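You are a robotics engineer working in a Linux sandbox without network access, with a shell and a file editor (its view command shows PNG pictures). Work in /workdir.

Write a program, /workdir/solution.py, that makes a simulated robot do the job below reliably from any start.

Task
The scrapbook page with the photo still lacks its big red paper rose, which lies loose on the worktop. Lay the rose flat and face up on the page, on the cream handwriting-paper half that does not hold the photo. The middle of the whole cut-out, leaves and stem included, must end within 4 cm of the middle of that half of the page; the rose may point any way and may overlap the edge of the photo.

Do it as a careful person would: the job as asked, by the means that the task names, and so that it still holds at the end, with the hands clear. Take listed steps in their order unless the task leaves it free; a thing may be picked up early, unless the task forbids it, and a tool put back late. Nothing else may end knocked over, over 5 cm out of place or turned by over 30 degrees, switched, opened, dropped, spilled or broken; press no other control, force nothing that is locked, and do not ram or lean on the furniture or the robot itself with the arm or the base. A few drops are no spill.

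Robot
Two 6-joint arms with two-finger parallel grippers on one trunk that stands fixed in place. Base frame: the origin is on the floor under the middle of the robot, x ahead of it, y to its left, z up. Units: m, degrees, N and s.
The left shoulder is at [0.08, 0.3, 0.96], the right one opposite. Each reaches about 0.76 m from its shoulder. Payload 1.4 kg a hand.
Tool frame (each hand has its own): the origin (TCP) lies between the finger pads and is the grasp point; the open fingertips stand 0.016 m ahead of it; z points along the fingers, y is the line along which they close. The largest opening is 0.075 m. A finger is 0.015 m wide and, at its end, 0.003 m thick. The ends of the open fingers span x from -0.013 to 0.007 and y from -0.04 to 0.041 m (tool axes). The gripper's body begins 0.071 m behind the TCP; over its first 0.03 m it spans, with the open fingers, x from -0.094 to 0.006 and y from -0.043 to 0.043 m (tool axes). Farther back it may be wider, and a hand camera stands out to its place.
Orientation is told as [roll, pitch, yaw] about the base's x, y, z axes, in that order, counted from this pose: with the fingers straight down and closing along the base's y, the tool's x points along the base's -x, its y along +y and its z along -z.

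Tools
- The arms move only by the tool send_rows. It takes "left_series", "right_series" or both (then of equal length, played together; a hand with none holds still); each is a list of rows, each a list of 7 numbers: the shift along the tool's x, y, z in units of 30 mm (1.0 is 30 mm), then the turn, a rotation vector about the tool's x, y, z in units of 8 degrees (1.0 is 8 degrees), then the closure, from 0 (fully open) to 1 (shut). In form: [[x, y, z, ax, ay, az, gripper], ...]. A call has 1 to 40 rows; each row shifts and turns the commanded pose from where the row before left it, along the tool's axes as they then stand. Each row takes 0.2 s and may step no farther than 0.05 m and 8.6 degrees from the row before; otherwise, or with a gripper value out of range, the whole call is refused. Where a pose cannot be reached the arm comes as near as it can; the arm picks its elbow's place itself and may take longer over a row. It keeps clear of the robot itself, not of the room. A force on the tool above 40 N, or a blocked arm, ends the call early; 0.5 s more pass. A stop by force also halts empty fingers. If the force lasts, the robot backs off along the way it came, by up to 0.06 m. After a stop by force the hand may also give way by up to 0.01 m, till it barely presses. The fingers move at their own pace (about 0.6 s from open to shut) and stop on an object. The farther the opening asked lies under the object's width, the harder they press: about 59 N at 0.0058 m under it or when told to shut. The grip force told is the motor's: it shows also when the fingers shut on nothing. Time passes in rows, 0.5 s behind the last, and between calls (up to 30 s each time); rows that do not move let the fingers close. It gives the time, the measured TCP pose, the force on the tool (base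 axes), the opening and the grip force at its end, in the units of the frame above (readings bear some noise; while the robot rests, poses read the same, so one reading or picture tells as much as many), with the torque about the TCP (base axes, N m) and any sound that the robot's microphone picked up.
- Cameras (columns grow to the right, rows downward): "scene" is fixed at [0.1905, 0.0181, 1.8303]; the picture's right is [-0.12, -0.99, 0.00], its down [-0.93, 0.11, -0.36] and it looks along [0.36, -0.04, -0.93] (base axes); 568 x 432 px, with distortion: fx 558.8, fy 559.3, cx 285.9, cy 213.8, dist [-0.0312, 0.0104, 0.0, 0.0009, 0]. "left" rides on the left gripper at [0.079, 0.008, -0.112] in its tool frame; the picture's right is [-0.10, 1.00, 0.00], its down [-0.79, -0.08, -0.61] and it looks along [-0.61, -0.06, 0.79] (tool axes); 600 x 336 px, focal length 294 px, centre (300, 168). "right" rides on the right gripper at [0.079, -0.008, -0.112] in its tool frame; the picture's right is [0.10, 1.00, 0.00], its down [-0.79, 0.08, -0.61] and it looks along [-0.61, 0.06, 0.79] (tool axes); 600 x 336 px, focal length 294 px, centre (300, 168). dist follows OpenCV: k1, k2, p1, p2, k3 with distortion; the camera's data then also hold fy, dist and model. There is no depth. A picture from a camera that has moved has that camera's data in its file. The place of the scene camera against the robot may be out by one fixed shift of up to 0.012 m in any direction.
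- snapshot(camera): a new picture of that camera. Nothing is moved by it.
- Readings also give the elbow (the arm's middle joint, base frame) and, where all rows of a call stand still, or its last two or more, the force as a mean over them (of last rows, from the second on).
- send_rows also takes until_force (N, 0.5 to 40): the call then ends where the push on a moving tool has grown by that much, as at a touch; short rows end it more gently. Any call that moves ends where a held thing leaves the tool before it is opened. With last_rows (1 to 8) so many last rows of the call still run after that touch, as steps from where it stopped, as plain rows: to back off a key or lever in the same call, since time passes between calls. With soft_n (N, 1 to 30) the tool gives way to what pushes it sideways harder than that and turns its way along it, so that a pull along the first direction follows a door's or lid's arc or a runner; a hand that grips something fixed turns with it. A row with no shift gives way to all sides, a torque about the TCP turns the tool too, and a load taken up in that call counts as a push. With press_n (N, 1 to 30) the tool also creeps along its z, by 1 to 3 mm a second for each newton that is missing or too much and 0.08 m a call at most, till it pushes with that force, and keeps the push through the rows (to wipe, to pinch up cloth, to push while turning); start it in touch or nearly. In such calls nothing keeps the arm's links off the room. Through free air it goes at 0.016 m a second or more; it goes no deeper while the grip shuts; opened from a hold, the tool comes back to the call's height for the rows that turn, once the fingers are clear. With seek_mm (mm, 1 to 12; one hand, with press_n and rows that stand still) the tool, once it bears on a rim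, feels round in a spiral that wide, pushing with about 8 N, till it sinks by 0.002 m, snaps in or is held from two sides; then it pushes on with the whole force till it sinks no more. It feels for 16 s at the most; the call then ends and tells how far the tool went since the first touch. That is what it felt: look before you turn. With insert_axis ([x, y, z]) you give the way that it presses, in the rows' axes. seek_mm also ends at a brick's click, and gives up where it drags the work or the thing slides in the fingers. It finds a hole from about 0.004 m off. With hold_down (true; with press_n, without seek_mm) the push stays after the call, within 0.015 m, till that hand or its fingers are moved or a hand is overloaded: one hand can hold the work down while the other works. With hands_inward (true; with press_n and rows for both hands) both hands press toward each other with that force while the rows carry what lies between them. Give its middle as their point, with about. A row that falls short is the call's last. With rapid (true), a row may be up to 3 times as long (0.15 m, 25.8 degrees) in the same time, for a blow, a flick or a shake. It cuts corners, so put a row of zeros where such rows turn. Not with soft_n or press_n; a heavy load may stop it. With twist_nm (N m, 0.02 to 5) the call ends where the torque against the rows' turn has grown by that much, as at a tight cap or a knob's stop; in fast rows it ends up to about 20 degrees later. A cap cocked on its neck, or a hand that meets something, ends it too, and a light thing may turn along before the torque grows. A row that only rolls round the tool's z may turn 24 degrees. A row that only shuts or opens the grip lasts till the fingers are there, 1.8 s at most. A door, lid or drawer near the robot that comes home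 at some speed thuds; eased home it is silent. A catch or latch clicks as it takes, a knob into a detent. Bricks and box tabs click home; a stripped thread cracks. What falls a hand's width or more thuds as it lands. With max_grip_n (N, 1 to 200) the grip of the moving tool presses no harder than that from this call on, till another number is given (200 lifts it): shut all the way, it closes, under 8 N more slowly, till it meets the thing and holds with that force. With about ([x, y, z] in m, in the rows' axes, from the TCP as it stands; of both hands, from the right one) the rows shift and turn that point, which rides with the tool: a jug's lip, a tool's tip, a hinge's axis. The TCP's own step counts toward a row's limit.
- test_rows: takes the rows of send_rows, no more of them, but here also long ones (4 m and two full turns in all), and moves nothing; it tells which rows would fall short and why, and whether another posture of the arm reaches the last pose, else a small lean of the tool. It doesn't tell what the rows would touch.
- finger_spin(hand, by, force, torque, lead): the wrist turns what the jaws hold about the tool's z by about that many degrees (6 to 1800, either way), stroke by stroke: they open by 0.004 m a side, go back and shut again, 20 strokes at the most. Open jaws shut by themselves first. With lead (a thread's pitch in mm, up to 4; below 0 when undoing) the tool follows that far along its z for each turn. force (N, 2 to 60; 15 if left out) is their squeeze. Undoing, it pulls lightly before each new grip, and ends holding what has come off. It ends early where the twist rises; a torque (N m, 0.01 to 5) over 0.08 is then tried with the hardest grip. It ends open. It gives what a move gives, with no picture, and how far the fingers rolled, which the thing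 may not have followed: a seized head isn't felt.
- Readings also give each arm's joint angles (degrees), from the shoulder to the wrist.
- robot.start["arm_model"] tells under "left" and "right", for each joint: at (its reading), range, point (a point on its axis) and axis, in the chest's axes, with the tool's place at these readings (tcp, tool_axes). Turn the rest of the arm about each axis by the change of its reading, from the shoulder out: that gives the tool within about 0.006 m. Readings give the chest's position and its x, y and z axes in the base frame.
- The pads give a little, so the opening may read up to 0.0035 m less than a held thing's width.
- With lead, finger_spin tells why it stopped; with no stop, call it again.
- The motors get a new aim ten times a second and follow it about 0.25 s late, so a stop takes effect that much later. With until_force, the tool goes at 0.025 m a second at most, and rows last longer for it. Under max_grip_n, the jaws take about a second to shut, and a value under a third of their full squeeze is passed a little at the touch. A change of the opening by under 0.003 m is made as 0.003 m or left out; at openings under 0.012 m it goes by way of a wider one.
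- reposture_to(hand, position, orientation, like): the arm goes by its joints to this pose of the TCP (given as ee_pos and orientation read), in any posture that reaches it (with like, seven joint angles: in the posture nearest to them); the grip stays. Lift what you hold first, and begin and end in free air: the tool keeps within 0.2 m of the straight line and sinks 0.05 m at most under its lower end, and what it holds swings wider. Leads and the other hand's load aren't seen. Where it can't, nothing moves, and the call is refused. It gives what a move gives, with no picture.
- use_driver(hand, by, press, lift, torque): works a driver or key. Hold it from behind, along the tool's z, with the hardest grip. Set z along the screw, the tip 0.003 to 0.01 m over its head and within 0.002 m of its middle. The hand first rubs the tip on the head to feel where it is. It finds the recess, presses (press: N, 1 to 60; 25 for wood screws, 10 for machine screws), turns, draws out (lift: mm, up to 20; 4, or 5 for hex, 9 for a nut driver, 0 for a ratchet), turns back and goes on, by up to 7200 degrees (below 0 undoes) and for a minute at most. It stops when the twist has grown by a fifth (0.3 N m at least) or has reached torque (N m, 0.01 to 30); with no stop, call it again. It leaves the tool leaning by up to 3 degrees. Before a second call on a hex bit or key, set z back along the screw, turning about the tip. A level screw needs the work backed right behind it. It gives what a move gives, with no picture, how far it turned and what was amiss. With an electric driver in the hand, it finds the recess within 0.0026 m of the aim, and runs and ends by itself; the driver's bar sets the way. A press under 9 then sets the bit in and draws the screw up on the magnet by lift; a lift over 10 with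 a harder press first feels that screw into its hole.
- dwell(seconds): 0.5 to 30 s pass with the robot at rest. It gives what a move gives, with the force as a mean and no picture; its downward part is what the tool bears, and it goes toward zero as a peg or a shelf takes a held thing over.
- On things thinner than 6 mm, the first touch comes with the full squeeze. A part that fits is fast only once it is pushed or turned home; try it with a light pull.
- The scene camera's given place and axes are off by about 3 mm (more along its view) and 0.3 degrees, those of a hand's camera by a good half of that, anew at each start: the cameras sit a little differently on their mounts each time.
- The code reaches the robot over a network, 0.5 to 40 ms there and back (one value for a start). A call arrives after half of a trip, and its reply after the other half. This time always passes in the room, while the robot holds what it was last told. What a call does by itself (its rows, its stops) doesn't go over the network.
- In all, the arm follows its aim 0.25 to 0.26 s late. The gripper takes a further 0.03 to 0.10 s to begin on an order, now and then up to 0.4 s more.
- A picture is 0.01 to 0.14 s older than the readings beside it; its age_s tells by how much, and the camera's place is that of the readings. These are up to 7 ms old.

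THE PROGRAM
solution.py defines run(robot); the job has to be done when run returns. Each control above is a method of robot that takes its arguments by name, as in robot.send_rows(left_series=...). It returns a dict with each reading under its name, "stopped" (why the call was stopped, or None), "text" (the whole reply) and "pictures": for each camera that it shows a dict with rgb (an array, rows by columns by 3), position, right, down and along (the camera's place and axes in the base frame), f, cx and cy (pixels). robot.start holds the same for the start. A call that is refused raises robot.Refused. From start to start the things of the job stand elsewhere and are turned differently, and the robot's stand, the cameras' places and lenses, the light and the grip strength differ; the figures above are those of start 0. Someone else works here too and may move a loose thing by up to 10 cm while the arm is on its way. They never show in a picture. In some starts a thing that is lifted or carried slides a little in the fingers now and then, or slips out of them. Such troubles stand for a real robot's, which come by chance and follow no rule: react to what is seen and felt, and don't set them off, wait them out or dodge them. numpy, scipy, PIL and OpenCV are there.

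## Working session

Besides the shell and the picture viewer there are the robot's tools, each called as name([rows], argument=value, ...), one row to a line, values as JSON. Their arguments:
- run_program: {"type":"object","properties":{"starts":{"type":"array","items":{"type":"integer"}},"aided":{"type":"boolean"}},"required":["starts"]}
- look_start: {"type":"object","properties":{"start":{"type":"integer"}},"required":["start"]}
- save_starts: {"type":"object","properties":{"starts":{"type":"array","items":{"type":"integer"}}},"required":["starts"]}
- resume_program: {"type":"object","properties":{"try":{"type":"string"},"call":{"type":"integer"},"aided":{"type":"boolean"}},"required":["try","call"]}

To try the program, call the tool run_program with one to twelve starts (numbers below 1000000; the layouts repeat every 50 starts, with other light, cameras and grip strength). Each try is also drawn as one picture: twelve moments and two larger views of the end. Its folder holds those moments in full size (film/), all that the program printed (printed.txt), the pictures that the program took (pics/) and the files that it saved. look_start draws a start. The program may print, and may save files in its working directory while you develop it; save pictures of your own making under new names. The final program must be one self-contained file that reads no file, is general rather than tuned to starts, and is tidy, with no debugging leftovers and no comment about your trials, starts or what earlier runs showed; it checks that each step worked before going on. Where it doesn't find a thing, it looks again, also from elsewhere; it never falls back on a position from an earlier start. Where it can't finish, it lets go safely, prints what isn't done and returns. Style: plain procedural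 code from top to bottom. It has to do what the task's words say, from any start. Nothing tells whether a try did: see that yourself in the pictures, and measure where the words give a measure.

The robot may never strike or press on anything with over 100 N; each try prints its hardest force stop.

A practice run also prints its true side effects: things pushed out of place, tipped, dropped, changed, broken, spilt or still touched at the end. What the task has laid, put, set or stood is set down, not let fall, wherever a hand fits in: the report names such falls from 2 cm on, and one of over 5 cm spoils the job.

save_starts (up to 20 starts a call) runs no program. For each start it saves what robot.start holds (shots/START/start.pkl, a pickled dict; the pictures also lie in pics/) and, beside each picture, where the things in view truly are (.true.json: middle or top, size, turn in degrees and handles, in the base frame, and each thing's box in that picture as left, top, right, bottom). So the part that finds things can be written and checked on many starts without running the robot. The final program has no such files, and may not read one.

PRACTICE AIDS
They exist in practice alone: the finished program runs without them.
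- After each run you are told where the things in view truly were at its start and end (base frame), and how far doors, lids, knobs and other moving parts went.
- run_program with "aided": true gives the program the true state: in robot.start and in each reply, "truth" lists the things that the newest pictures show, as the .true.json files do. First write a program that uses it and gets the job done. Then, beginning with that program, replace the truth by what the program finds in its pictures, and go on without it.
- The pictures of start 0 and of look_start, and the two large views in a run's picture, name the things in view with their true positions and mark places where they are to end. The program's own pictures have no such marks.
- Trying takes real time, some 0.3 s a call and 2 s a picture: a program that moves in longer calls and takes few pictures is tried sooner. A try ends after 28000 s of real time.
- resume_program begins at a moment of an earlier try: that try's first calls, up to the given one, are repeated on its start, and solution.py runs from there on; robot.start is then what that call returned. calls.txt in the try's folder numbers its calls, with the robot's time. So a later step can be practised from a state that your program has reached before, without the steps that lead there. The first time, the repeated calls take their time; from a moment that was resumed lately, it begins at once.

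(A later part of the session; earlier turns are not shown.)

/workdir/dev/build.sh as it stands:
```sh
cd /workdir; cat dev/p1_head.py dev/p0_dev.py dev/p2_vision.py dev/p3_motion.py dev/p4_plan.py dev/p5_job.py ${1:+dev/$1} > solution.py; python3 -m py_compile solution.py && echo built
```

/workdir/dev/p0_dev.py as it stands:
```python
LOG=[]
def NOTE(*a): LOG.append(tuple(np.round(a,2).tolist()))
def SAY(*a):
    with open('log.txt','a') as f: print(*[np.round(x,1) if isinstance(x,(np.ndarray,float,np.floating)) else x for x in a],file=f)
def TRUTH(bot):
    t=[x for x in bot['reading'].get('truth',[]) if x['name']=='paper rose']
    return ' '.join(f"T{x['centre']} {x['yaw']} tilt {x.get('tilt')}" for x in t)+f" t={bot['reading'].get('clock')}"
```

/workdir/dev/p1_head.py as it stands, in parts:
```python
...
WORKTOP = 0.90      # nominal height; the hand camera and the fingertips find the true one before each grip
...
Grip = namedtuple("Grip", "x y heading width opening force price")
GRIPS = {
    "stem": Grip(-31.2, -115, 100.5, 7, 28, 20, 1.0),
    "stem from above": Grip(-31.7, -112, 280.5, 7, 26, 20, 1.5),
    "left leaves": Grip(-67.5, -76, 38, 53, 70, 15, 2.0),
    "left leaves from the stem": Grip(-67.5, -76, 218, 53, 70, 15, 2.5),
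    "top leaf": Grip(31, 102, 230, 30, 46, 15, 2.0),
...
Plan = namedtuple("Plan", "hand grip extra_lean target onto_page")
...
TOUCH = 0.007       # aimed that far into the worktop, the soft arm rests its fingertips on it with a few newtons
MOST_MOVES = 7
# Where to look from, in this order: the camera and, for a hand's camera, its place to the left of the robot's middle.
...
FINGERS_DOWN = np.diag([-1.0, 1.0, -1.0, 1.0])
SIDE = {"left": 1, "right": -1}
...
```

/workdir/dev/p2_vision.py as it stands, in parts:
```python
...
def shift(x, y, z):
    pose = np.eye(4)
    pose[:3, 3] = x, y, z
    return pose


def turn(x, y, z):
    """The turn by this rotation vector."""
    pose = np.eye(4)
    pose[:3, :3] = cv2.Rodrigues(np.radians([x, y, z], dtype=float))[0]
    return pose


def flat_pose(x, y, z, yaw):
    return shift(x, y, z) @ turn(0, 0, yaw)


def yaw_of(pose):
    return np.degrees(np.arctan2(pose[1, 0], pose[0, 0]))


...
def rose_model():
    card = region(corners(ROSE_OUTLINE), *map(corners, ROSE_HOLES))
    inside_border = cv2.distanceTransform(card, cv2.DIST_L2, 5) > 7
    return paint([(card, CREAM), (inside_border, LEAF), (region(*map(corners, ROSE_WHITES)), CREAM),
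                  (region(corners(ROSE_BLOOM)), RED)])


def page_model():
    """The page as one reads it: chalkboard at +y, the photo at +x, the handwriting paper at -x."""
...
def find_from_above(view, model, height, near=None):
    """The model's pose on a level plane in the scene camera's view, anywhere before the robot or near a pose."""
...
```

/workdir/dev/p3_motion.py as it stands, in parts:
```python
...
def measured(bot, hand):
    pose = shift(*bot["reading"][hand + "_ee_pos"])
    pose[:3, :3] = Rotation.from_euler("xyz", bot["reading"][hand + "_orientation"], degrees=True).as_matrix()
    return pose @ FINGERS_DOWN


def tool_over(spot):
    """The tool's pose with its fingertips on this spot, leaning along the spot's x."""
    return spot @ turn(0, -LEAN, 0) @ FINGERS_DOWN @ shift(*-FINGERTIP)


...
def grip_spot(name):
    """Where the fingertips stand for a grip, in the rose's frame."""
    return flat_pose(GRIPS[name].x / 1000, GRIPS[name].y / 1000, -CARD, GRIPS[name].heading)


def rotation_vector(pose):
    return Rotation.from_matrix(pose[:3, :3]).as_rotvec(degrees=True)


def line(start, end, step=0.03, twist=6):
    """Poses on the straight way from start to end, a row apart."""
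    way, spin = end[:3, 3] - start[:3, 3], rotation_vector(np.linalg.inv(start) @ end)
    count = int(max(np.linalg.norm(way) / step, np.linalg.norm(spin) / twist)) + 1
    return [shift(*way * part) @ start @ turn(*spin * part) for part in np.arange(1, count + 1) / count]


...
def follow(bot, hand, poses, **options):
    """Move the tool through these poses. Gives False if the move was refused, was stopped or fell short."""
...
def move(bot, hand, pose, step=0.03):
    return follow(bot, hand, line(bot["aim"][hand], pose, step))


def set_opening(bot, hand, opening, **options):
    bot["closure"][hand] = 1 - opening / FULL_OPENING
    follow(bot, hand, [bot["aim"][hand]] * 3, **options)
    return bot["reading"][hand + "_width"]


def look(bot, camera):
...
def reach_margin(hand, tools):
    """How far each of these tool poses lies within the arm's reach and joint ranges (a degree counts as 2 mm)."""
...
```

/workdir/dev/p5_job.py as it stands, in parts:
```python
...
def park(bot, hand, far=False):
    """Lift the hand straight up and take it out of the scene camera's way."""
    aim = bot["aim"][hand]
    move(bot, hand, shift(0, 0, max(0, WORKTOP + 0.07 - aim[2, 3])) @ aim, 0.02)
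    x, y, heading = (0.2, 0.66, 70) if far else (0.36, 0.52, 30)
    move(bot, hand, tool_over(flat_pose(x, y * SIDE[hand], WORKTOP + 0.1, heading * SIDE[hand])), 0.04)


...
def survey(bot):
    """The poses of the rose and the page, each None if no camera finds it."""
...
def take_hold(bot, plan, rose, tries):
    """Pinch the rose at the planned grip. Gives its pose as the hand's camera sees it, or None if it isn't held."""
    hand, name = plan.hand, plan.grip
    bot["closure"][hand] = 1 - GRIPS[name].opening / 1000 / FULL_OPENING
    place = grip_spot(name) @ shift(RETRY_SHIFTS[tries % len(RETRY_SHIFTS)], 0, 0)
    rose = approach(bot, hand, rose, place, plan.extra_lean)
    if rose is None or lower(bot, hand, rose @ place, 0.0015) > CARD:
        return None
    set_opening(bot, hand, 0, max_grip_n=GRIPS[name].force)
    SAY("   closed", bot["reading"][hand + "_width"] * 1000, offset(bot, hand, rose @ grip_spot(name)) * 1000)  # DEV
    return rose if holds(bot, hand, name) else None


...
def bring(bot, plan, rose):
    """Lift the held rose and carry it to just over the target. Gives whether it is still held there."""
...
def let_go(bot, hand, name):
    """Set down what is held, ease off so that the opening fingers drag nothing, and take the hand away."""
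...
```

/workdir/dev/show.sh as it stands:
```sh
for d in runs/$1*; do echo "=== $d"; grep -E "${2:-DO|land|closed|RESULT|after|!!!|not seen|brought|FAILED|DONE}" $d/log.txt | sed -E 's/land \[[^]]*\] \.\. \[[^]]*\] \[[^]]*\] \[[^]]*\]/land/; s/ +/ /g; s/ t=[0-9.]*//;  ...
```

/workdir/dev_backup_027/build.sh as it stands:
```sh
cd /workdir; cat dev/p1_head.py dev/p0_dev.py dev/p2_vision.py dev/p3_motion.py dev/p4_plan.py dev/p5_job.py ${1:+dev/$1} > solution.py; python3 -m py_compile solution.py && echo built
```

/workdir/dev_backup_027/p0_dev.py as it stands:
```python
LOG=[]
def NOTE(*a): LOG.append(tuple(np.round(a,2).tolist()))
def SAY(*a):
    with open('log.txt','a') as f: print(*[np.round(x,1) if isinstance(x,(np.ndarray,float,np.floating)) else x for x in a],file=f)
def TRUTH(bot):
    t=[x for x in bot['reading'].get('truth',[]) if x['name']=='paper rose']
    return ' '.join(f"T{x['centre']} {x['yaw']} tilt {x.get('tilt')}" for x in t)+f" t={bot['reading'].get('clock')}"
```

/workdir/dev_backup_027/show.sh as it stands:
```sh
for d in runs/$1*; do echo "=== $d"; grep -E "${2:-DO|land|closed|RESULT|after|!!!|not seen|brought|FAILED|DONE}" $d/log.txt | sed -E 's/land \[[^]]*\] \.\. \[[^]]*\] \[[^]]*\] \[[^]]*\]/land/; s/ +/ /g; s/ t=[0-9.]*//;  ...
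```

```bash
cd /workdir && grep -h '!!!' runs/*/log.txt | cut -c1-520 | sort | uniq -c | sort -rn | head -30; grep -B3 -A4 '!!!' runs/030_start31/log.txt | cut -c1-250
```

```text
      6 !!! stopped stopped in row 2 (right hand): the held thing left the tool; the commanded pose is now the measured one False
      4 !!! stopped stopped in row 1 (right hand): the held thing left the tool; the commanded pose is now the measured one False
      4 !!! stopped None True
      3 !!! stopped stopped in row 6 (right hand): the held thing left the tool; the commanded pose is now the measured one False
      3 !!! stopped stopped in row 3 (right hand): the held thing left the tool; the commanded pose is now the measured one False
      1 !!! stopped stopped in row 9 (right hand): the held thing left the tool; the commanded pose is now the measured one [] [39.2, 15.7, 0.0, 101.2, 35.4, 125.0, 51.8] 28
      1 !!! stopped stopped in row 9 (right hand): the held thing left the tool; the commanded pose is now the measured one [] [10.2, 26.9, 0.0, 89.6, 36.6, 63.0, -36.8] 9
      1 !!! stopped stopped in row 9 (right hand): the held thing left the tool; the commanded pose is now the measured one [] [-8.0, 1.5, 0.0, 124.0, 13.2, 91.5, 1.1] 20
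      1 !!! stopped stopped in row 8 (right hand): the held thing left the tool; the commanded pose is now the measured one [] [-3.2, 30.8, 0.0, 85.5, 30.5, 113.4, 27.3] 25
      1 !!! stopped stopped in row 8 (right hand): the held thing left the tool; the commanded pose is now the measured one [] [-14.4, 6.3, 0.0, 119.8, 15.5, 69.0, -25.3] 20
      1 !!! stopped stopped in row 8 (right hand): the held thing left the tool; the commanded pose is now the measured one False
      1 !!! stopped stopped in row 7 (right hand): the held thing left the tool; the commanded pose is now the measured one [] [41.8, 17.2, 0.0, 99.5, 31.1, 120.9, 44.4] 23
      1 !!! stopped stopped in row 6 (right hand): the held thing left the tool; the commanded pose is now the measured one [] [40.8, 42.2, 0.0, 65.5, 26.1, 84.0, -8.9] 6
      1 !!! stopped stopped in row 6 (right hand): the held thing left the tool; the commanded pose is now the measured one [] [3.6, 41.7, 0.0, 66.6, 42.5, 120.2, 41.3] 26
      1 !!! stopped stopped in row 6 (right hand): the held thing left the tool; the commanded pose is now the measured one [] [-2.1, 33.9, 0.0, 81.1, 27.4, 93.0, 1.7] 9
      1 !!! stopped stopped in row 5 (right hand): the held thing left the tool; the commanded pose is now the measured one [] [4.1, 43.3, 0.0, 63.7, 45.8, 122.2, 45.0] 21
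      1 !!! stopped stopped in row 5 (right hand): the held thing left the tool; the commanded pose is now the measured one [] [24.2, 41.4, 0.0, 62.7, 55.2, 126.5, 60.8] 33
      1 !!! stopped stopped in row 5 (right hand): the held thing left the tool; the commanded pose is now the measured one [] [-14.3, 16.7, 0.0, 101.8, 54.8, 50.6, -75.1] 25
      1 !!! stopped stopped in row 5 (right hand): the held thing left the tool; the commanded pose is now the measured one [] [-1.3, 35.9, 0.0, 78.9, 28.7, 112.0, 26.4] 17
      1 !!! stopped stopped in row 4 (right hand): the held thing left the tool; the commanded pose is now the measured one [] [19.9, 1.9, 0.0, 122.0, 17.1, 110.2, 22.1] 4
      1 !!! stopped stopped in row 4 (right hand): the held thing left the tool; the commanded pose is now the measured one [] [1.0, 30.0, 0.0, 87.3, 28.3, 108.8, 21.3] 8
      1 !!! stopped stopped in row 4 (right hand): the held thing left the tool; the commanded pose is now the measured one [] [0.7, 33.5, 0.0, 77.0, 39.2, 69.0, -27.4] 4
      1 !!! stopped stopped in row 4 (right hand): the held thing left the tool; the commanded pose is now the measured one [] [-4.4, 3.7, 0.0, 121.9, 14.4, 93.7, 2.0] 5
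      1 !!! stopped stopped in row 4 (right hand): the held thing left the tool; the commanded pose is now the measured one [] [-3.5, 35.9, 0.0, 77.9, 29.1, 103.0, 14.2] 25
      1 !!! stopped stopped in row 4 (right hand): the held thing left the tool; the commanded pose is now the measured one [] [-28.7, 21.4, 0.0, 96.0, 38.2, 53.7, -55.8] 4
      1 !!! stopped stopped in row 4 (right hand): the held thing left the tool; the commanded pose is now the measured one [] [-2.2, 52.5, 0.0, 43.5, 50.2, 70.2, -27.8] 4
      1 !!! stopped stopped in row 4 (right hand): the held thing left the tool; the commanded pose is now the measured one [] [-2.2, 52.3, 0.0, 44.6, 49.1, 70.2, -27.9] 4
      1 !!! stopped stopped in row 4 (right hand): the held thing left the tool; the commanded pose is now the measured one [] [-19.1, 7.6, 0.0, 115.2, 18.8, 67.8, -28.2] 4
      1 !!! stopped stopped in row 4 (right hand): the held thing left the tool; the commanded pose is now the measured one [] [-14.2, 16.9, 0.0, 101.7, 54.2, 50.4, -74.8] 33
      1 !!! stopped stopped in row 4 (right hand): the held thing left the tool; the commanded pose is now the measured one [] [-12.3, 12.5, 0.0, 110.3, 14.6, 76.1, -11.8] 4
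   land [-6.4, 5.3, 17.1, 1.1] .. [4.1, -1.6, 3.1, 10.1] [3.9, -1.5, 3.3, 12.8] [3.8, -1.7, 2.8, 14.8] [3.8, -1.8, 2.6, 17.1] [4.7, -2.3, 4.8]
   closed 0.0 [6.8 2.2 3.3]
   FAILED 0.0 T[0.679, -0.499, 0.903] 23.0 tilt 0 t=69.0
!!! stopped None ["right hand out of reach, approached as far as the arm can: row 1 (row 1: the arm can't take that pose from this posture; short by 0.0 m and 5.0 degrees)"] [-22.9, 42.9, 0.0, 67.1, 23.9, 76.6, -14.1] 3
survey scene [ 685.5 -492.6   23. ] [627.1   3.7 -90.1] [(0.73, 1.0), (0.66, 1.0)] T[0.679, -0.499, 0.903] 23.0 tilt 0 t=73.9
DO right round leaf 5 heading -5.0 to [ 566.8 -311.2] -35.0 False
   high chg 13.5 tip [-41.4  10.   31. ] tilt [-0.7 -2.7] [(0.75, 0.71)] T[0.679, -0.499, 0.903] 23.0 tilt 0 t=78.1
   low chg 4.0 tip [-15.8   5.5   1.1] tilt [-0.8 -2.8] [(0.69, 0.63)] T[0.679, -0.499, 0.903] 23.0 tilt 0 t=80.0
```

```bash
cd /workdir && cat > dev/ex11.py <<'E'
def raw(bot,hand,poses):
    path=[bot['aim'][hand]]+poses
    steps=[np.linalg.inv(a)@b for a,b in zip(path,path[1:])]
    rows=[np.r_[s[:3,3]/0.03,rotation_vector(s)/8,bot['closure'][hand]].tolist() for s in steps]
    bot['reading']=bot['robot'].send_rows(**{hand+'_series':rows}); bot['aim'][hand]=poses[-1]
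def rep(bot,hand,tag):
    m=measured(bot,hand); a=bot['aim'][hand]
    SAY(tag,(m-a)[:3,3]*1000,rotation_vector(m@np.linalg.inv(a)),bot['reading'][hand+'_ft_force'],bot['reading']['stopped'],[l[:330] for l in bot['reading']['text'].split('\n') if 'reach' in l or 'commanded' in l])
def run(robot):
    bot = {"robot": robot, "reading": robot.start, "closure": dict.fromkeys(SIDE, 0.0)}
    bot["aim"] = {hand: measured(bot, hand) for hand in SIDE}
    hand='right'; park(bot,hand); rep(bot,hand,'parked')
    home=tool_over(flat_pose(0.58,-0.5,WORKTOP+0.05,-20))
    raw(bot,hand,line(bot['aim'][hand],home)); rep(bot,hand,'home')
    SAY(bot['reading']['text'])
    for i in range(16):
        raw(bot,hand,[shift(0,0,-0.03 if i==0 else -0.004)@bot['aim'][hand]]); rep(bot,hand,'press')
        if 'reach' in bot['reading']['text'] or bot['reading']['stopped']: break
    raw(bot,hand,[bot['aim'][hand]]*3); rep(bot,hand,'still')
    raw(bot,hand,line(bot['aim'][hand],home)); rep(bot,hand,'home after press')
    r=robot.reposture_to(hand=hand,position=home[:3,3].tolist(),orientation=Rotation.from_matrix((home@FINGERS_DOWN)[:3,:3]).as_euler('xyz',degrees=True).tolist()); bot['reading']=r; rep(bot,hand,'repostured'); SAY(r['text'])
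    raw(bot,hand,line(bot['aim'][hand],shift(0.16,-0.05,0.03)@home)); rep(bot,hand,'far')
    raw(bot,hand,[bot['aim'][hand]]*3); rep(bot,hand,'still')
    raw(bot,hand,line(bot['aim'][hand],shift(0,0,0.03)@home)); rep(bot,hand,'home after far')
    r=robot.reposture_to(hand=hand,position=home[:3,3].tolist(),orientation=Rotation.from_matrix((home@FINGERS_DOWN)[:3,:3]).as_euler('xyz',degrees=True).tolist()); bot['reading']=r; bot['aim'][hand]=home; rep(bot,hand,'repostured')
    park(bot,hand); rep(bot,hand,'parked')
E
sh dev/build.sh ex11.py
```

```text
built
```

run_program(starts=[22], aided=true)

```text
start 22: the program ran to its end; ended at 28 s after 28 calls; force stops 0; side effects: none; picture: runs/032_start22/film.png
truly, at the start (base frame, m): paper rose middle [0.58, -0.26, 0.903], turned 52.0 degrees; scrapbook page middle [0.57, 0.1, 0.9], turned -90.0 degrees; park photo middle [0.522, 0.058, 0.901], turned -90.0 degrees; foam square middle [0.683, 0.369, 0.901], turned -90.0 degrees; foam square middle [0.683, 0.381, 0.901], turned -90.0 degrees; foam square middle [0.683, 0.393, 0.901], turned -90.0 degrees; foam square middle [0.695, 0.331, 0.901], turned -90.0 degrees; foam square middle [0.683, 0.406, 0.901], turned -90.0 degrees; foam square middle [0.695, 0.344, 0.901], turned -90.0 degrees; top middle drawer unit drawer middle [0.627, 0.1, 0.779], slid to 0.0 (shut 0.0, open 0.475); foam square middle [0.695, 0.356, 0.901], turned -90.0 degrees; foam square middle [0.695, 0.369, 0.901], turned -90.0 degrees; top right drawer unit drawer middle [0.627, -0.5, 0.779], slid to 0.0 (shut 0.0, open 0.475); foam square middle [0.695, 0.381, 0.901], turned -90.0 degrees; foam square middle [0.695, 0.393, 0.901], turned -90.0 degrees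; foam square middle [0.708, 0.307, 0.901], turned -90.0 degrees
truly, at the end (base frame, m): paper rose middle [0.58, -0.26, 0.903], turned 52.0 degrees; scrapbook page middle [0.57, 0.1, 0.9], turned -90.0 degrees; park photo middle [0.522, 0.058, 0.901], turned -90.0 degrees; top right drawer unit drawer middle [0.627, -0.5, 0.779], slid to 0.0 (shut 0.0, open 0.475); foam square middle [0.683, 0.369, 0.901], turned -90.0 degrees; foam square middle [0.683, 0.381, 0.901], turned -90.0 degrees; foam square middle [0.683, 0.393, 0.901], turned -90.0 degrees; foam square middle [0.695, 0.331, 0.901], turned -90.0 degrees; foam square middle [0.683, 0.406, 0.901], turned -90.0 degrees; foam square middle [0.695, 0.344, 0.901], turned -90.0 degrees; top middle drawer unit drawer middle [0.627, 0.1, 0.779], slid to 0.0 (shut 0.0, open 0.475); foam square middle [0.695, 0.356, 0.901], turned -90.0 degrees; foam square middle [0.695, 0.369, 0.901], turned -90.0 degrees; foam square middle [0.695, 0.381, 0.901], turned -90.0 degrees; foam square middle [0.695, 0.393, 0.901], turned -90.0 degrees; foam square middle [0.708, 0.307, 0.901], turned -90.0 degrees
truly, parts that move: top middle drawer unit drawer slides from 0 (shut) to 475 (open) mm: 0 at the start, 0 to 0 on the way, 0 at the end; top right drawer unit drawer slides from 0 (shut) to 475 (open) mm: 0 at the start, 0 to 0 on the way, 0 at the end; second right drawer unit drawer slides from 0 (shut) to 475 (open) mm: 0 at the start, 0 to 0 on the way, 0 at the end
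```

```bash
cd /workdir && sh dev/build.sh; cut -c1-520 runs/032_start22/log.txt
```

```text
built
parked [-0.1  0.1  4. ] [-0.4  0.1  0.1] [-1.2, 2.2, 0.7] None []
home [-1.  -4.   2.1] [-0.1 -0.6  0.3] [-10.3, 3.0, -3.4] None []
clock: 6.0
left_ee_pos: [0.307, 0.2994, 0.884]
left_orientation: [0.2, -0.4, -0.5]
left_ft_force: [1.0, 0.0, 0.1]
left_torque: [0.0, -0.02, 0.01]
left_width: 0.075
left_gripper_force: 0.1
left_joint angles: [0.3, 8.0, 0.0, 118.4, 53.2, 90.2, -0.2]
left_elbow: [0.1169, 0.3, 1.221]
right_ee_pos: [0.574, -0.5022, 0.9694]
right_orientation: [0.2, -40.6, -19.8]
right_ft_force: [-10.3, 3.0, -3.4]
right_torque: [-0.03, -0.06, 0.06]
right_width: 0.075
right_gripper_force: 0.0
right_joint angles: [-21.8, 36.6, 0.0, 65.3, 37.5, 88.5, -1.5]
right_elbow: [0.2249, -0.3661, 1.172]
right joints allow a turn about the tool's z of: [120.0, -120.0]
chest position: [0.0001, 0.0001, 0.9601]
chest axes: [[1.0, 0.0, 0.0], [0.0, 1.0, 0.0], [0.0, 0.0, 1.0]]
press [ 0. -3.  9.] [-0.2 -1.   0.3] [1.2, -0.6, 3.2] None []
press [-0.7 -2.5  7.8] [-0.1 -0.8  0.3] [-0.4, -0.5, 1.3] None []
press [-0.3 -2.5  7.3] [-0.1 -0.8  0.3] [-1.7, 0.9, 0.4] None []
press [-0.5 -2.5  7.7] [-0.1 -0.8  0.3] [0.3, -1.3, 2.3] None []
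press [-0.4 -2.7  7.7] [-0.1 -0.8  0.3] [2.2, -2.1, 1.5] None []
press [-0.7 -2.4  8.7] [-0.1 -0.8  0.3] [0.0, -0.8, 2.0] None []
press [-1.  -2.4  8. ] [-0.1 -0.7  0.3] [-0.1, -0.5, 1.6] None []
press [-0.3 -1.2  7.6] [-0.1 -0.8  0.3] [-3.8, 1.0, 0.7] None []
press [ 0.5 -1.6  8.1] [-0.1 -0.8  0.3] [0.0, -0.8, 1.3] None []
press [ 0.5 -1.6 10. ] [-0.3 -1.   0.3] [1.3, -0.6, 3.4] None []
press [ 1.6 -2.4 13.4] [-0.5 -1.2  0.2] [2.1, -1.8, 4.9] None []
press [ 2.7 -3.4 17.3] [-0.8 -1.6  0.2] [3.2, -0.5, 6.6] None []
press [ 3.8 -3.8 20.4] [-1.  -1.8  0.1] [-4.1, 1.3, 6.0] None []
press [ 4.5 -4.4 24.2] [-1.3 -2.2 -0.1] [-0.1, -0.5, 6.8] None []
press [ 5.2 -4.8 28.1] [-1.6 -2.4 -0.1] [0.3, -0.3, 7.9] None []
press [ 6.3 -5.7 31.5] [-1.9 -2.9 -0.2] [-0.2, 0.7, 8.2] None []
still [ 6.5 -5.9 31.5] [-1.9 -2.9 -0.2] [-1.1, 0.6, 8.6] None []
home after press [-1.8 -1.4 -8.9] [-0.1  0.9 -0. ] [-0.9, 0.0, -2.8] None []
repostured [-1.3 -1.2 -7.8] [-0.1  0.8 -0. ] [-1.7, 1.6, -2.8] None []
clock: 20.8
left_ee_pos: [0.307, 0.2994, 0.8839]
left_orientation: [0.2, -0.4, -0.5]
left_ft_force: [-0.4, 0.9, 0.7]
left_torque: [0.0, 0.02, 0.0]
left_width: 0.075
left_gripper_force: 0.1
left_joint angles: [0.3, 8.0, 0.0, 118.4, 53.2, 90.2, -0.2]
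left_elbow: [0.1169, 0.3, 1.221]
right_ee_pos: [0.5737, -0.4994, 0.9595]
right_orientation: [-0.5, -39.3, -19.7]
right_ft_force: [-1.7, 1.6, -2.8]
right_torque: [-0.09, -0.04, -0.02]
right_width: 0.075
right_gripper_force: 0.1
right_joint angles: [-21.3, 37.5, 0.0, 65.4, 37.8, 89.5, -1.2]
right_elbow: [0.2282, -0.365, 1.169]
chest position: [0.0001, 0.0001, 0.9601]
chest axes: [[1.0, 0.0, 0.0], [0.0, 1.0, 0.0], [0.0, 0.0, 1.0]]
far [-115.5   32.3  -29.5] [0.3 1.6 0. ] [-0.3, -1.0, 0.3] None ["right hand out of reach, approached as far as the arm can: row 2 (row 2: the arm can't take that pose from this posture; short by 0.005 m and 0.0 degrees)"]
still [-113.6   31.8  -32.3] [0.3 1.5 0. ] [3.9, -2.6, -0.7] None []
home after far [-114.1   37.5  -28.5] [ 0.4  1.  -0.2] [4.3, -2.0, 0.1] None []
repostured [-2.9 -0.1  2.2] [-0.1 -0.3  0.4] [-8.9, 3.3, -3.7] None []
parked [ 3.7 -3.3  1.6] [-0.2 -0.3 -0.5] [5.1, -2.7, 2.7] None []
```

```bash
cd /workdir && grep '!!! stopped None' runs/*/log.txt | cut -c1-300; python3 - <<'E'
s=open('dev/p5_job.py').read()
s=s.replace('''    move(bot, hand, tool_over(flat_pose(x, y * SIDE[hand], WORKTOP + 0.1, heading * SIDE[hand])), 0.04)
''','''    tool = tool_over(flat_pose(x, y * SIDE[hand], WORKTOP + 0.1, heading * SIDE[hand]))
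    move(bot, hand, tool, 0.04)
    settle_at(bot, hand, tool)
''')
s=s.replace('''    set_opening(bot, hand, 0, max_grip_n=GRIPS[name].force)
''','''    shut = set_opening(bot, hand, 0, max_grip_n=GRIPS[name].force)
''').replace("return rose if holds(bot, hand, name) else None","return rose if shut and holds(bot, hand, name) else None")
open('dev/p5_job.py','w').write(s)
s=open('dev/p3_motion.py').read()
s=s.replace('''    follow(bot, hand, [bot["aim"][hand]] * 3, **options)
    return bot["reading"][hand + "_width"]
''','''    return follow(bot, hand, [bot["aim"][hand]] * 3, **options)


def settle_at(bot, hand, tool):
    """Name a nearby pose outright: rows are relative, so a move that ends early leaves the robot's aim unknown."""
    angles = Rotation.from_matrix((tool @ FINGERS_DOWN)[:3, :3]).as_euler("xyz", degrees=True)
    try:
        bot["reading"] = bot["robot"].reposture_to(hand=hand, position=tool[:3, 3].tolist(), orientation=angles.tolist(),
                                                   like=list(bot["reading"][hand + "_joint angles"]))
        bot["aim"][hand] = measured(bot, hand) if bot["reading"]["stopped"] else tool
    except bot["robot"].Refused as refusal:
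        print("A move was refused:", refusal)
    SAY("   settled", (measured(bot, hand) - tool)[:3, 3] * 1000, bot["reading"]["stopped"], bot["reading"]["clock"])  # DEV
''')
open('dev/p3_motion.py','w').write(s)
E
sed -i 's/^MOST_MOVES = 7/MOST_MOVES = 15/' dev/p1_head.py
cat > dev/ex12.py <<'E'
GRIPS.update({f'R{h}':Grip(x,y,h,50,o,15,1) for h,x,y,o in [(305,-62,28,74),(318,-62,26,74),(345,-66,26,66),(358,-70,25,58),(372,-70,24,58),(332,-68,27,66)]})
def holds(bot,hand,name): return bot['closure'][hand]==1 and 1000*bot['reading'][hand+'_width']>30
def run(robot):
    bot = {"robot": robot, "reading": robot.start, "closure": dict.fromkeys(SIDE, 0.0),
           "rose": rose_model(), "page": page_model()}
    bot["aim"] = {hand: measured(bot, hand) for hand in SIDE}
    hand='right'; park(bot,hand); park(bot,'left')
    rose,page=survey(bot)
    for name in ['R305','R318','R332','R345','R358','R372']:
        m=[float(reach_margin(hand,tool_over(rose@grip_spot(name)@turn(0,-e,0))))*1000 for e in (0,5,10)]
        target=shift(-0.03*np.sign(rose[0,3]-0.64),0,0)@rose@turn(0,0,-10*np.sign(yaw_of(rose)-15))
        plan=Plan(hand,name,0,target,False)
        SAY('DO',name,np.array(m))
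        r=take_hold(bot,plan,rose,0); w=bot['reading']['right_width']*1000
        ok=r is not None and bring(bot,plan,r)
        SAY('RESULT',name,w,r is not None,ok,bot['reading']['right_width']*1000)
        let_go(bot,hand,name)
        rose=find_from_above(look(bot,'scene'),bot['rose'],0.904); SAY('   after',TRUTH(bot),'target',target[:2,3]*1000,yaw_of(target))
E
sh dev/build.sh ex12.py
```

```text
runs/012_start18/log.txt:!!! stopped None True
runs/012_start18/log.txt:!!! stopped None True
runs/013_start36/log.txt:!!! stopped None True
runs/013_start36/log.txt:!!! stopped None True
runs/015_start2/log.txt:!!! stopped None ['right hand out of reach, approached as far as the arm can: row 15 (row 15: joint 4 at its end (1 is at the shoulder); short by 0.006 m and 5.0 degrees)'] [-7.9, 19.8, 0.0, 80.3, 87.6, 129.6, 102.0] 30
runs/017_start2/log.txt:!!! stopped None ['right hand out of reach, approached as far as the arm can: row 13 (row 13: joint 4 at its end (1 is at the shoulder); short by 0.018 m and 6.0 degrees)'] [10.4, 19.8, 0.0, 84.8, 87.6, 128.9, 108.8] 13
runs/018_start2/log.txt:!!! stopped None ['right hand out of reach, approached as far as the arm can: row 31 (row 31: joint 4 at its end (1 is at the shoulder); short by 0.043 m and 4.0 degrees)'] [35.1, 54.0, 0.0, 42.7, 83.4, 128.9, 96.4] 33
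runs/018_start2/log.txt:!!! stopped None ['right hand out of reach, approached as far as the arm can: row 1 (row 1: joint 4 at its end (1 is at the shoulder); short by 0.005 m and 0.0 degrees)'] [35.3, 51.6, 0.0, 45.7, 87.9, 128.2, 96.6] 3
runs/018_start2/log.txt:!!! stopped None ['right hand out of reach, approached as far as the arm can: row 29 (row 29: joint 4 at its end (1 is at the shoulder); short by 0.002 m and 3.0 degrees)'] [35.6, 57.2, 0.0, 36.5, 85.2, 128.4, 90.7] 30
runs/018_start2/log.txt:!!! stopped None ['right hand out of reach, approached as far as the arm can: row 2 (row 2: joint 4 at its end (1 is at the shoulder); short by 0.012 m and 0.0 degrees)'] [35.6, 51.8, 0.0, 43.5, 87.4, 127.6, 90.3] 3
runs/018_start2/log.txt:!!! stopped None ['right hand out of reach, approached as far as the arm can: row 28 (row 28: joint 4 at its end (1 is at the shoulder); short by 0.037 m and 4.0 degrees)'] [35.6, 55.0, 0.0, 40.6, 84.5, 128.4, 95.2] 29
runs/018_start2/log.txt:!!! stopped None ['right hand out of reach, approached as far as the arm can: row 2 (row 2: joint 4 at its end (1 is at the shoulder); short by 0.024 m and 1.0 degrees)'] [35.5, 51.8, 0.0, 45.0, 87.4, 127.5, 94.7] 3
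runs/018_start2/log.txt:!!! stopped None ['right hand out of reach, approached as far as the arm can: row 28 (row 28: joint 4 at its end (1 is at the shoulder); short by 0.039 m and 4.0 degrees)'] [35.6, 54.6, 0.0, 41.2, 84.4, 127.9, 95.1] 29
runs/018_start2/log.txt:!!! stopped None ['right hand out of reach, approached as far as the arm can: row 3 (row 3: joint 4 at its end (1 is at the shoulder); short by 0.019 m and 1.0 degrees)'] [35.7, 44.0, 0.0, 52.7, 87.6, 127.7, 94.6] 3
runs/018_start2/log.txt:!!! stopped None ['right hand out of reach, approached as far as the arm can: row 29 (row 29: joint 4 at its end (1 is at the shoulder); short by 0.027 m and 4.0 degrees)'] [35.5, 58.5, 0.0, 33.9, 84.7, 127.9, 88.8] 29
runs/018_start2/log.txt:!!! stopped None ['right hand out of reach, approached as far as the arm can: row 2 (row 2: joint 4 at its end (1 is at the shoulder); short by 0.012 m and 0.0 degrees)'] [35.6, 53.7, 0.0, 39.8, 87.5, 127.9, 88.9] 3
runs/018_start2/log.txt:!!! stopped None ['right hand out of reach, approached as far as the arm can: row 29 (row 29: joint 4 at its end (1 is at the shoulder); short by 0.002 m and 3.0 degrees)'] [35.7, 57.1, 0.0, 36.2, 84.9, 127.9, 89.4] 29
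runs/018_start2/log.txt:!!! stopped None ['right hand out of reach, approached as far as the arm can: row 2 (row 2: joint 4 at its end (1 is at the shoulder); short by 0.012 m and 0.0 degrees)'] [35.7, 51.8, 0.0, 41.6, 87.2, 127.8, 89.1] 3
runs/018_start22/log.txt:!!! stopped None ['right hand out of reach, approached as far as the arm can: row 4 (row 4: joint 4 at its end (1 is at the shoulder); short by 0.01 m and 0.0 degrees)'] [-34.0, 29.0, 0.0, 75.3, 87.5, 52.5, -105.5] 4
runs/023_start16/log.txt:!!! stopped None ['right hand out of reach, approached as far as the arm can: row 12 (row 12: joint 4 at its end (1 is at the shoulder); short by 0.017 m and 3.0 degrees)'] [32.4, 26.5, 0.0, 74.4, 87.3, 129.5, 103.9] 12
runs/023_start16/log.txt:!!! stopped None ['right hand out of reach, approached as far as the arm can: row 20 (row 20: joint 4 at its end (1 is at the shoulder); short by 0.009 m and 5.0 degrees)'] [-16.6, 33.5, 0.0, 64.9, 87.6, 50.3, -98.8] 20
runs/023_start24/log.txt:!!! stopped None ['right hand out of reach, approached as far as the arm can: row 19 (row 19: joint 4 at its end (1 is at the shoulder); short by 0.005 m and 3.0 degrees)'] [-21.2, 33.3, 0.0, 66.3, 87.2, 50.4, -100.4] 19
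runs/030_start31/log.txt:!!! stopped None ["right hand out of reach, approached as far as the arm can: row 1 (row 1: the arm can't take that pose from this posture; short by 0.0 m and 5.0 degrees)"] [-22.9, 42.9, 0.0, 67.1, 23.9, 76.6, -14.1] 3
built
```

resume_program(try="027_start31", call=14, aided=true)

```text
start 31: the program ran to its end; ended at 175 s after 135 calls; force stops 0; side effects: none; picture: runs/033_start31/film.png
truly, at the start (base frame, m): paper rose middle [0.634, -0.413, 0.903], turned 24.0 degrees; scrapbook page middle [0.62, 0.0, 0.9], turned -90.0 degrees; foam square middle [0.733, 0.293, 0.901], turned -90.0 degrees; foam square middle [0.733, 0.281, 0.901], turned -90.0 degrees; foam square middle [0.733, 0.269, 0.901], turned -90.0 degrees; foam square middle [0.745, 0.269, 0.901], turned -90.0 degrees; foam square middle [0.745, 0.256, 0.901], turned -90.0 degrees; foam square middle [0.745, 0.244, 0.901], turned -90.0 degrees; foam square middle [0.745, 0.231, 0.901], turned -90.0 degrees; foam square middle [0.758, 0.256, 0.901], turned -90.0 degrees; foam square middle [0.758, 0.244, 0.901], turned -90.0 degrees; foam square middle [0.758, 0.231, 0.901], turned -90.0 degrees; foam square middle [0.758, 0.219, 0.901], turned -90.0 degrees; foam square middle [0.758, 0.207, 0.901], turned -90.0 degrees; foam square liner middle [0.77, 0.25, 0.9], turned -90.0 degrees; foam square middle [0.77, 0.231, 0.901], turned -90.0 degrees
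truly, at the end (base frame, m): paper rose middle [0.678, -0.499, 0.903], turned 23.0 degrees; scrapbook page middle [0.62, 0.0, 0.9], turned -90.0 degrees; top right drawer unit drawer middle [0.677, -0.6, 0.779], slid to 0.0 (shut 0.0, open 0.475); top left drawer unit drawer middle [0.677, 0.6, 0.779], slid to 0.0 (shut 0.0, open 0.475); foam square middle [0.733, 0.306, 0.901], turned -90.0 degrees; foam square middle [0.733, 0.293, 0.901], turned -90.0 degrees
truly, parts that move: top right drawer unit drawer slides from 0 (shut) to 475 (open) mm: 0 at the start, 0 to 0 on the way, 0 at the end; top left drawer unit drawer slides from 0 (shut) to 475 (open) mm: 0 at the start, 0 to 0 on the way, 0 at the end
A move ended early: stopped in row 1 (right hand): the held thing left the tool; the commanded pose is now the measured one
A move ended early: stopped in row 3 (right hand): the held thing left the tool; the commanded pose is now the measured one
```

```bash
cd /workdir && sh dev/build.sh; sh dev/show.sh 033 'DO|closed|!!!|not seen|RESULT|after|land|settled' 170 | head -70
```

```text
built
=== runs/033_start31
 settled [-1.6 0.4 -2.7] None 24.4
 settled [-0. -0.6 -1.5] None 26.7
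DO R305 [40.9 62.7 84.1]
 land [1.6, 0.4, 3.1, 17.1] [4.8, -1.3, 6.8]
!!! stopped stopped in row 1 (right hand): the held thing left the tool; 
 closed 17.8 [3.7 -0.9 5.5]
RESULT R305 17.8 False False 17.8
 settled [0.8 -0.2 -1.4] None 50.1
 after T[0.678, -0.499, 0.903] 23.0 tilt 0 target [655.4 -492.6] 13.0
DO R318 [43.1 65.5 87.3]
 land [1.4, -0.7, 0.8, 10.8] [3.5, -0.4, 6.0]
!!! stopped stopped in row 3 (right hand): the held thing left the tool; 
 closed 21.8 [4.8 0.2 5.7]
RESULT R318 21.8 False False 21.8
 settled [1.5 -0.7 -1.7] None 71.6
 after T[0.678, -0.499, 0.903] 23.0 tilt 0 target [655.4 -492.6] 13.0
DO R332 [43.6 65.4 86.7]
 land [0.4, -0.4, 0.3, 8.8] [0.7, 0.0, 4.6]
 closed 0.0 [3.6 -0.4 3.4]
RESULT R332 0.0 False False 0.0
 settled [4.1 -0.7 -0.3] None 94.3
 after T[0.678, -0.499, 0.903] 23.0 tilt 0 target [655.4 -492.6] 13.0
DO R345 [30.7 50.7 70.4]
 land [4.8, -2.7, 1.5, 14.0] [8.5, -5.2, 4.2]
 closed 0.0 [4.7 2.7 2. ]
RESULT R345 0.0 False False 0.0
 settled [3.1 -0.2 0.2] None 117.3
 after T[0.678, -0.499, 0.903] 23.0 tilt 0 target [655.4 -492.6] 13.0
DO R358 [14.8 31.8 48.7]
 land [1.4, -2.2, 1.6, 16.1] [5.2, -3.6, 5.0]
 closed 0.0 [4.6 5.3 3. ]
RESULT R358 0.0 False False 0.0
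 settled [4.5 -0.9 -0.3] None 143.7
 after T[0.678, -0.499, 0.903] 23.0 tilt 0 target [655.4 -492.6] 13.0
DO R372 [-11.6 0.8 13.2]
 land [2.4, -1.5, 1.6, 18.1] [6.7, -4.9, 3.8]
 closed 0.0 [4. 3.1 2.8]
RESULT R372 0.0 False False 0.0
 settled [3. -0.3 -1.4] None 175.3
 after T[0.678, -0.499, 0.903] 23.0 tilt 0 target [655.4 -492.6] 13.0
```

```bash
cd /workdir && sed -i '/"round leaf": Grip/d' dev/p1_head.py && sh dev/build.sh && diff <(cat dev_backup_027/p[1-5]*.py) <(cat dev/p[1-5]*.py)
```

```text
built
382,383c382,394
<     follow(bot, hand, [bot["aim"][hand]] * 3, **options)
<     return bot["reading"][hand + "_width"]
---
>     return follow(bot, hand, [bot["aim"][hand]] * 3, **options)
> 
> 
> def settle_at(bot, hand, tool):
>     """Name a nearby pose outright: rows are relative, so a move that ends early leaves the robot's aim unknown."""
>     angles = Rotation.from_matrix((tool @ FINGERS_DOWN)[:3, :3]).as_euler("xyz", degrees=True)
>     try:
>         bot["reading"] = bot["robot"].reposture_to(hand=hand, position=tool[:3, 3].tolist(), orientation=angles.tolist(),
>                                                    like=list(bot["reading"][hand + "_joint angles"]))
>         bot["aim"][hand] = measured(bot, hand) if bot["reading"]["stopped"] else tool
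>     except bot["robot"].Refused as refusal:
>         print("A move was refused:", refusal)
>     SAY("   settled", (measured(bot, hand) - tool)[:3, 3] * 1000, bot["reading"]["stopped"], bot["reading"]["clock"])  # DEV
468c479,481
<     move(bot, hand, tool_over(flat_pose(x, y * SIDE[hand], WORKTOP + 0.1, heading * SIDE[hand])), 0.04)
---
>     tool = tool_over(flat_pose(x, y * SIDE[hand], WORKTOP + 0.1, heading * SIDE[hand]))
>     move(bot, hand, tool, 0.04)
>     settle_at(bot, hand, tool)
584c597
<     set_opening(bot, hand, 0, max_grip_n=GRIPS[name].force)
---
>     shut = set_opening(bot, hand, 0, max_grip_n=GRIPS[name].force)
586c599
<     return rose if holds(bot, hand, name) else None
---
>     return rose if shut and holds(bot, hand, name) else None
```

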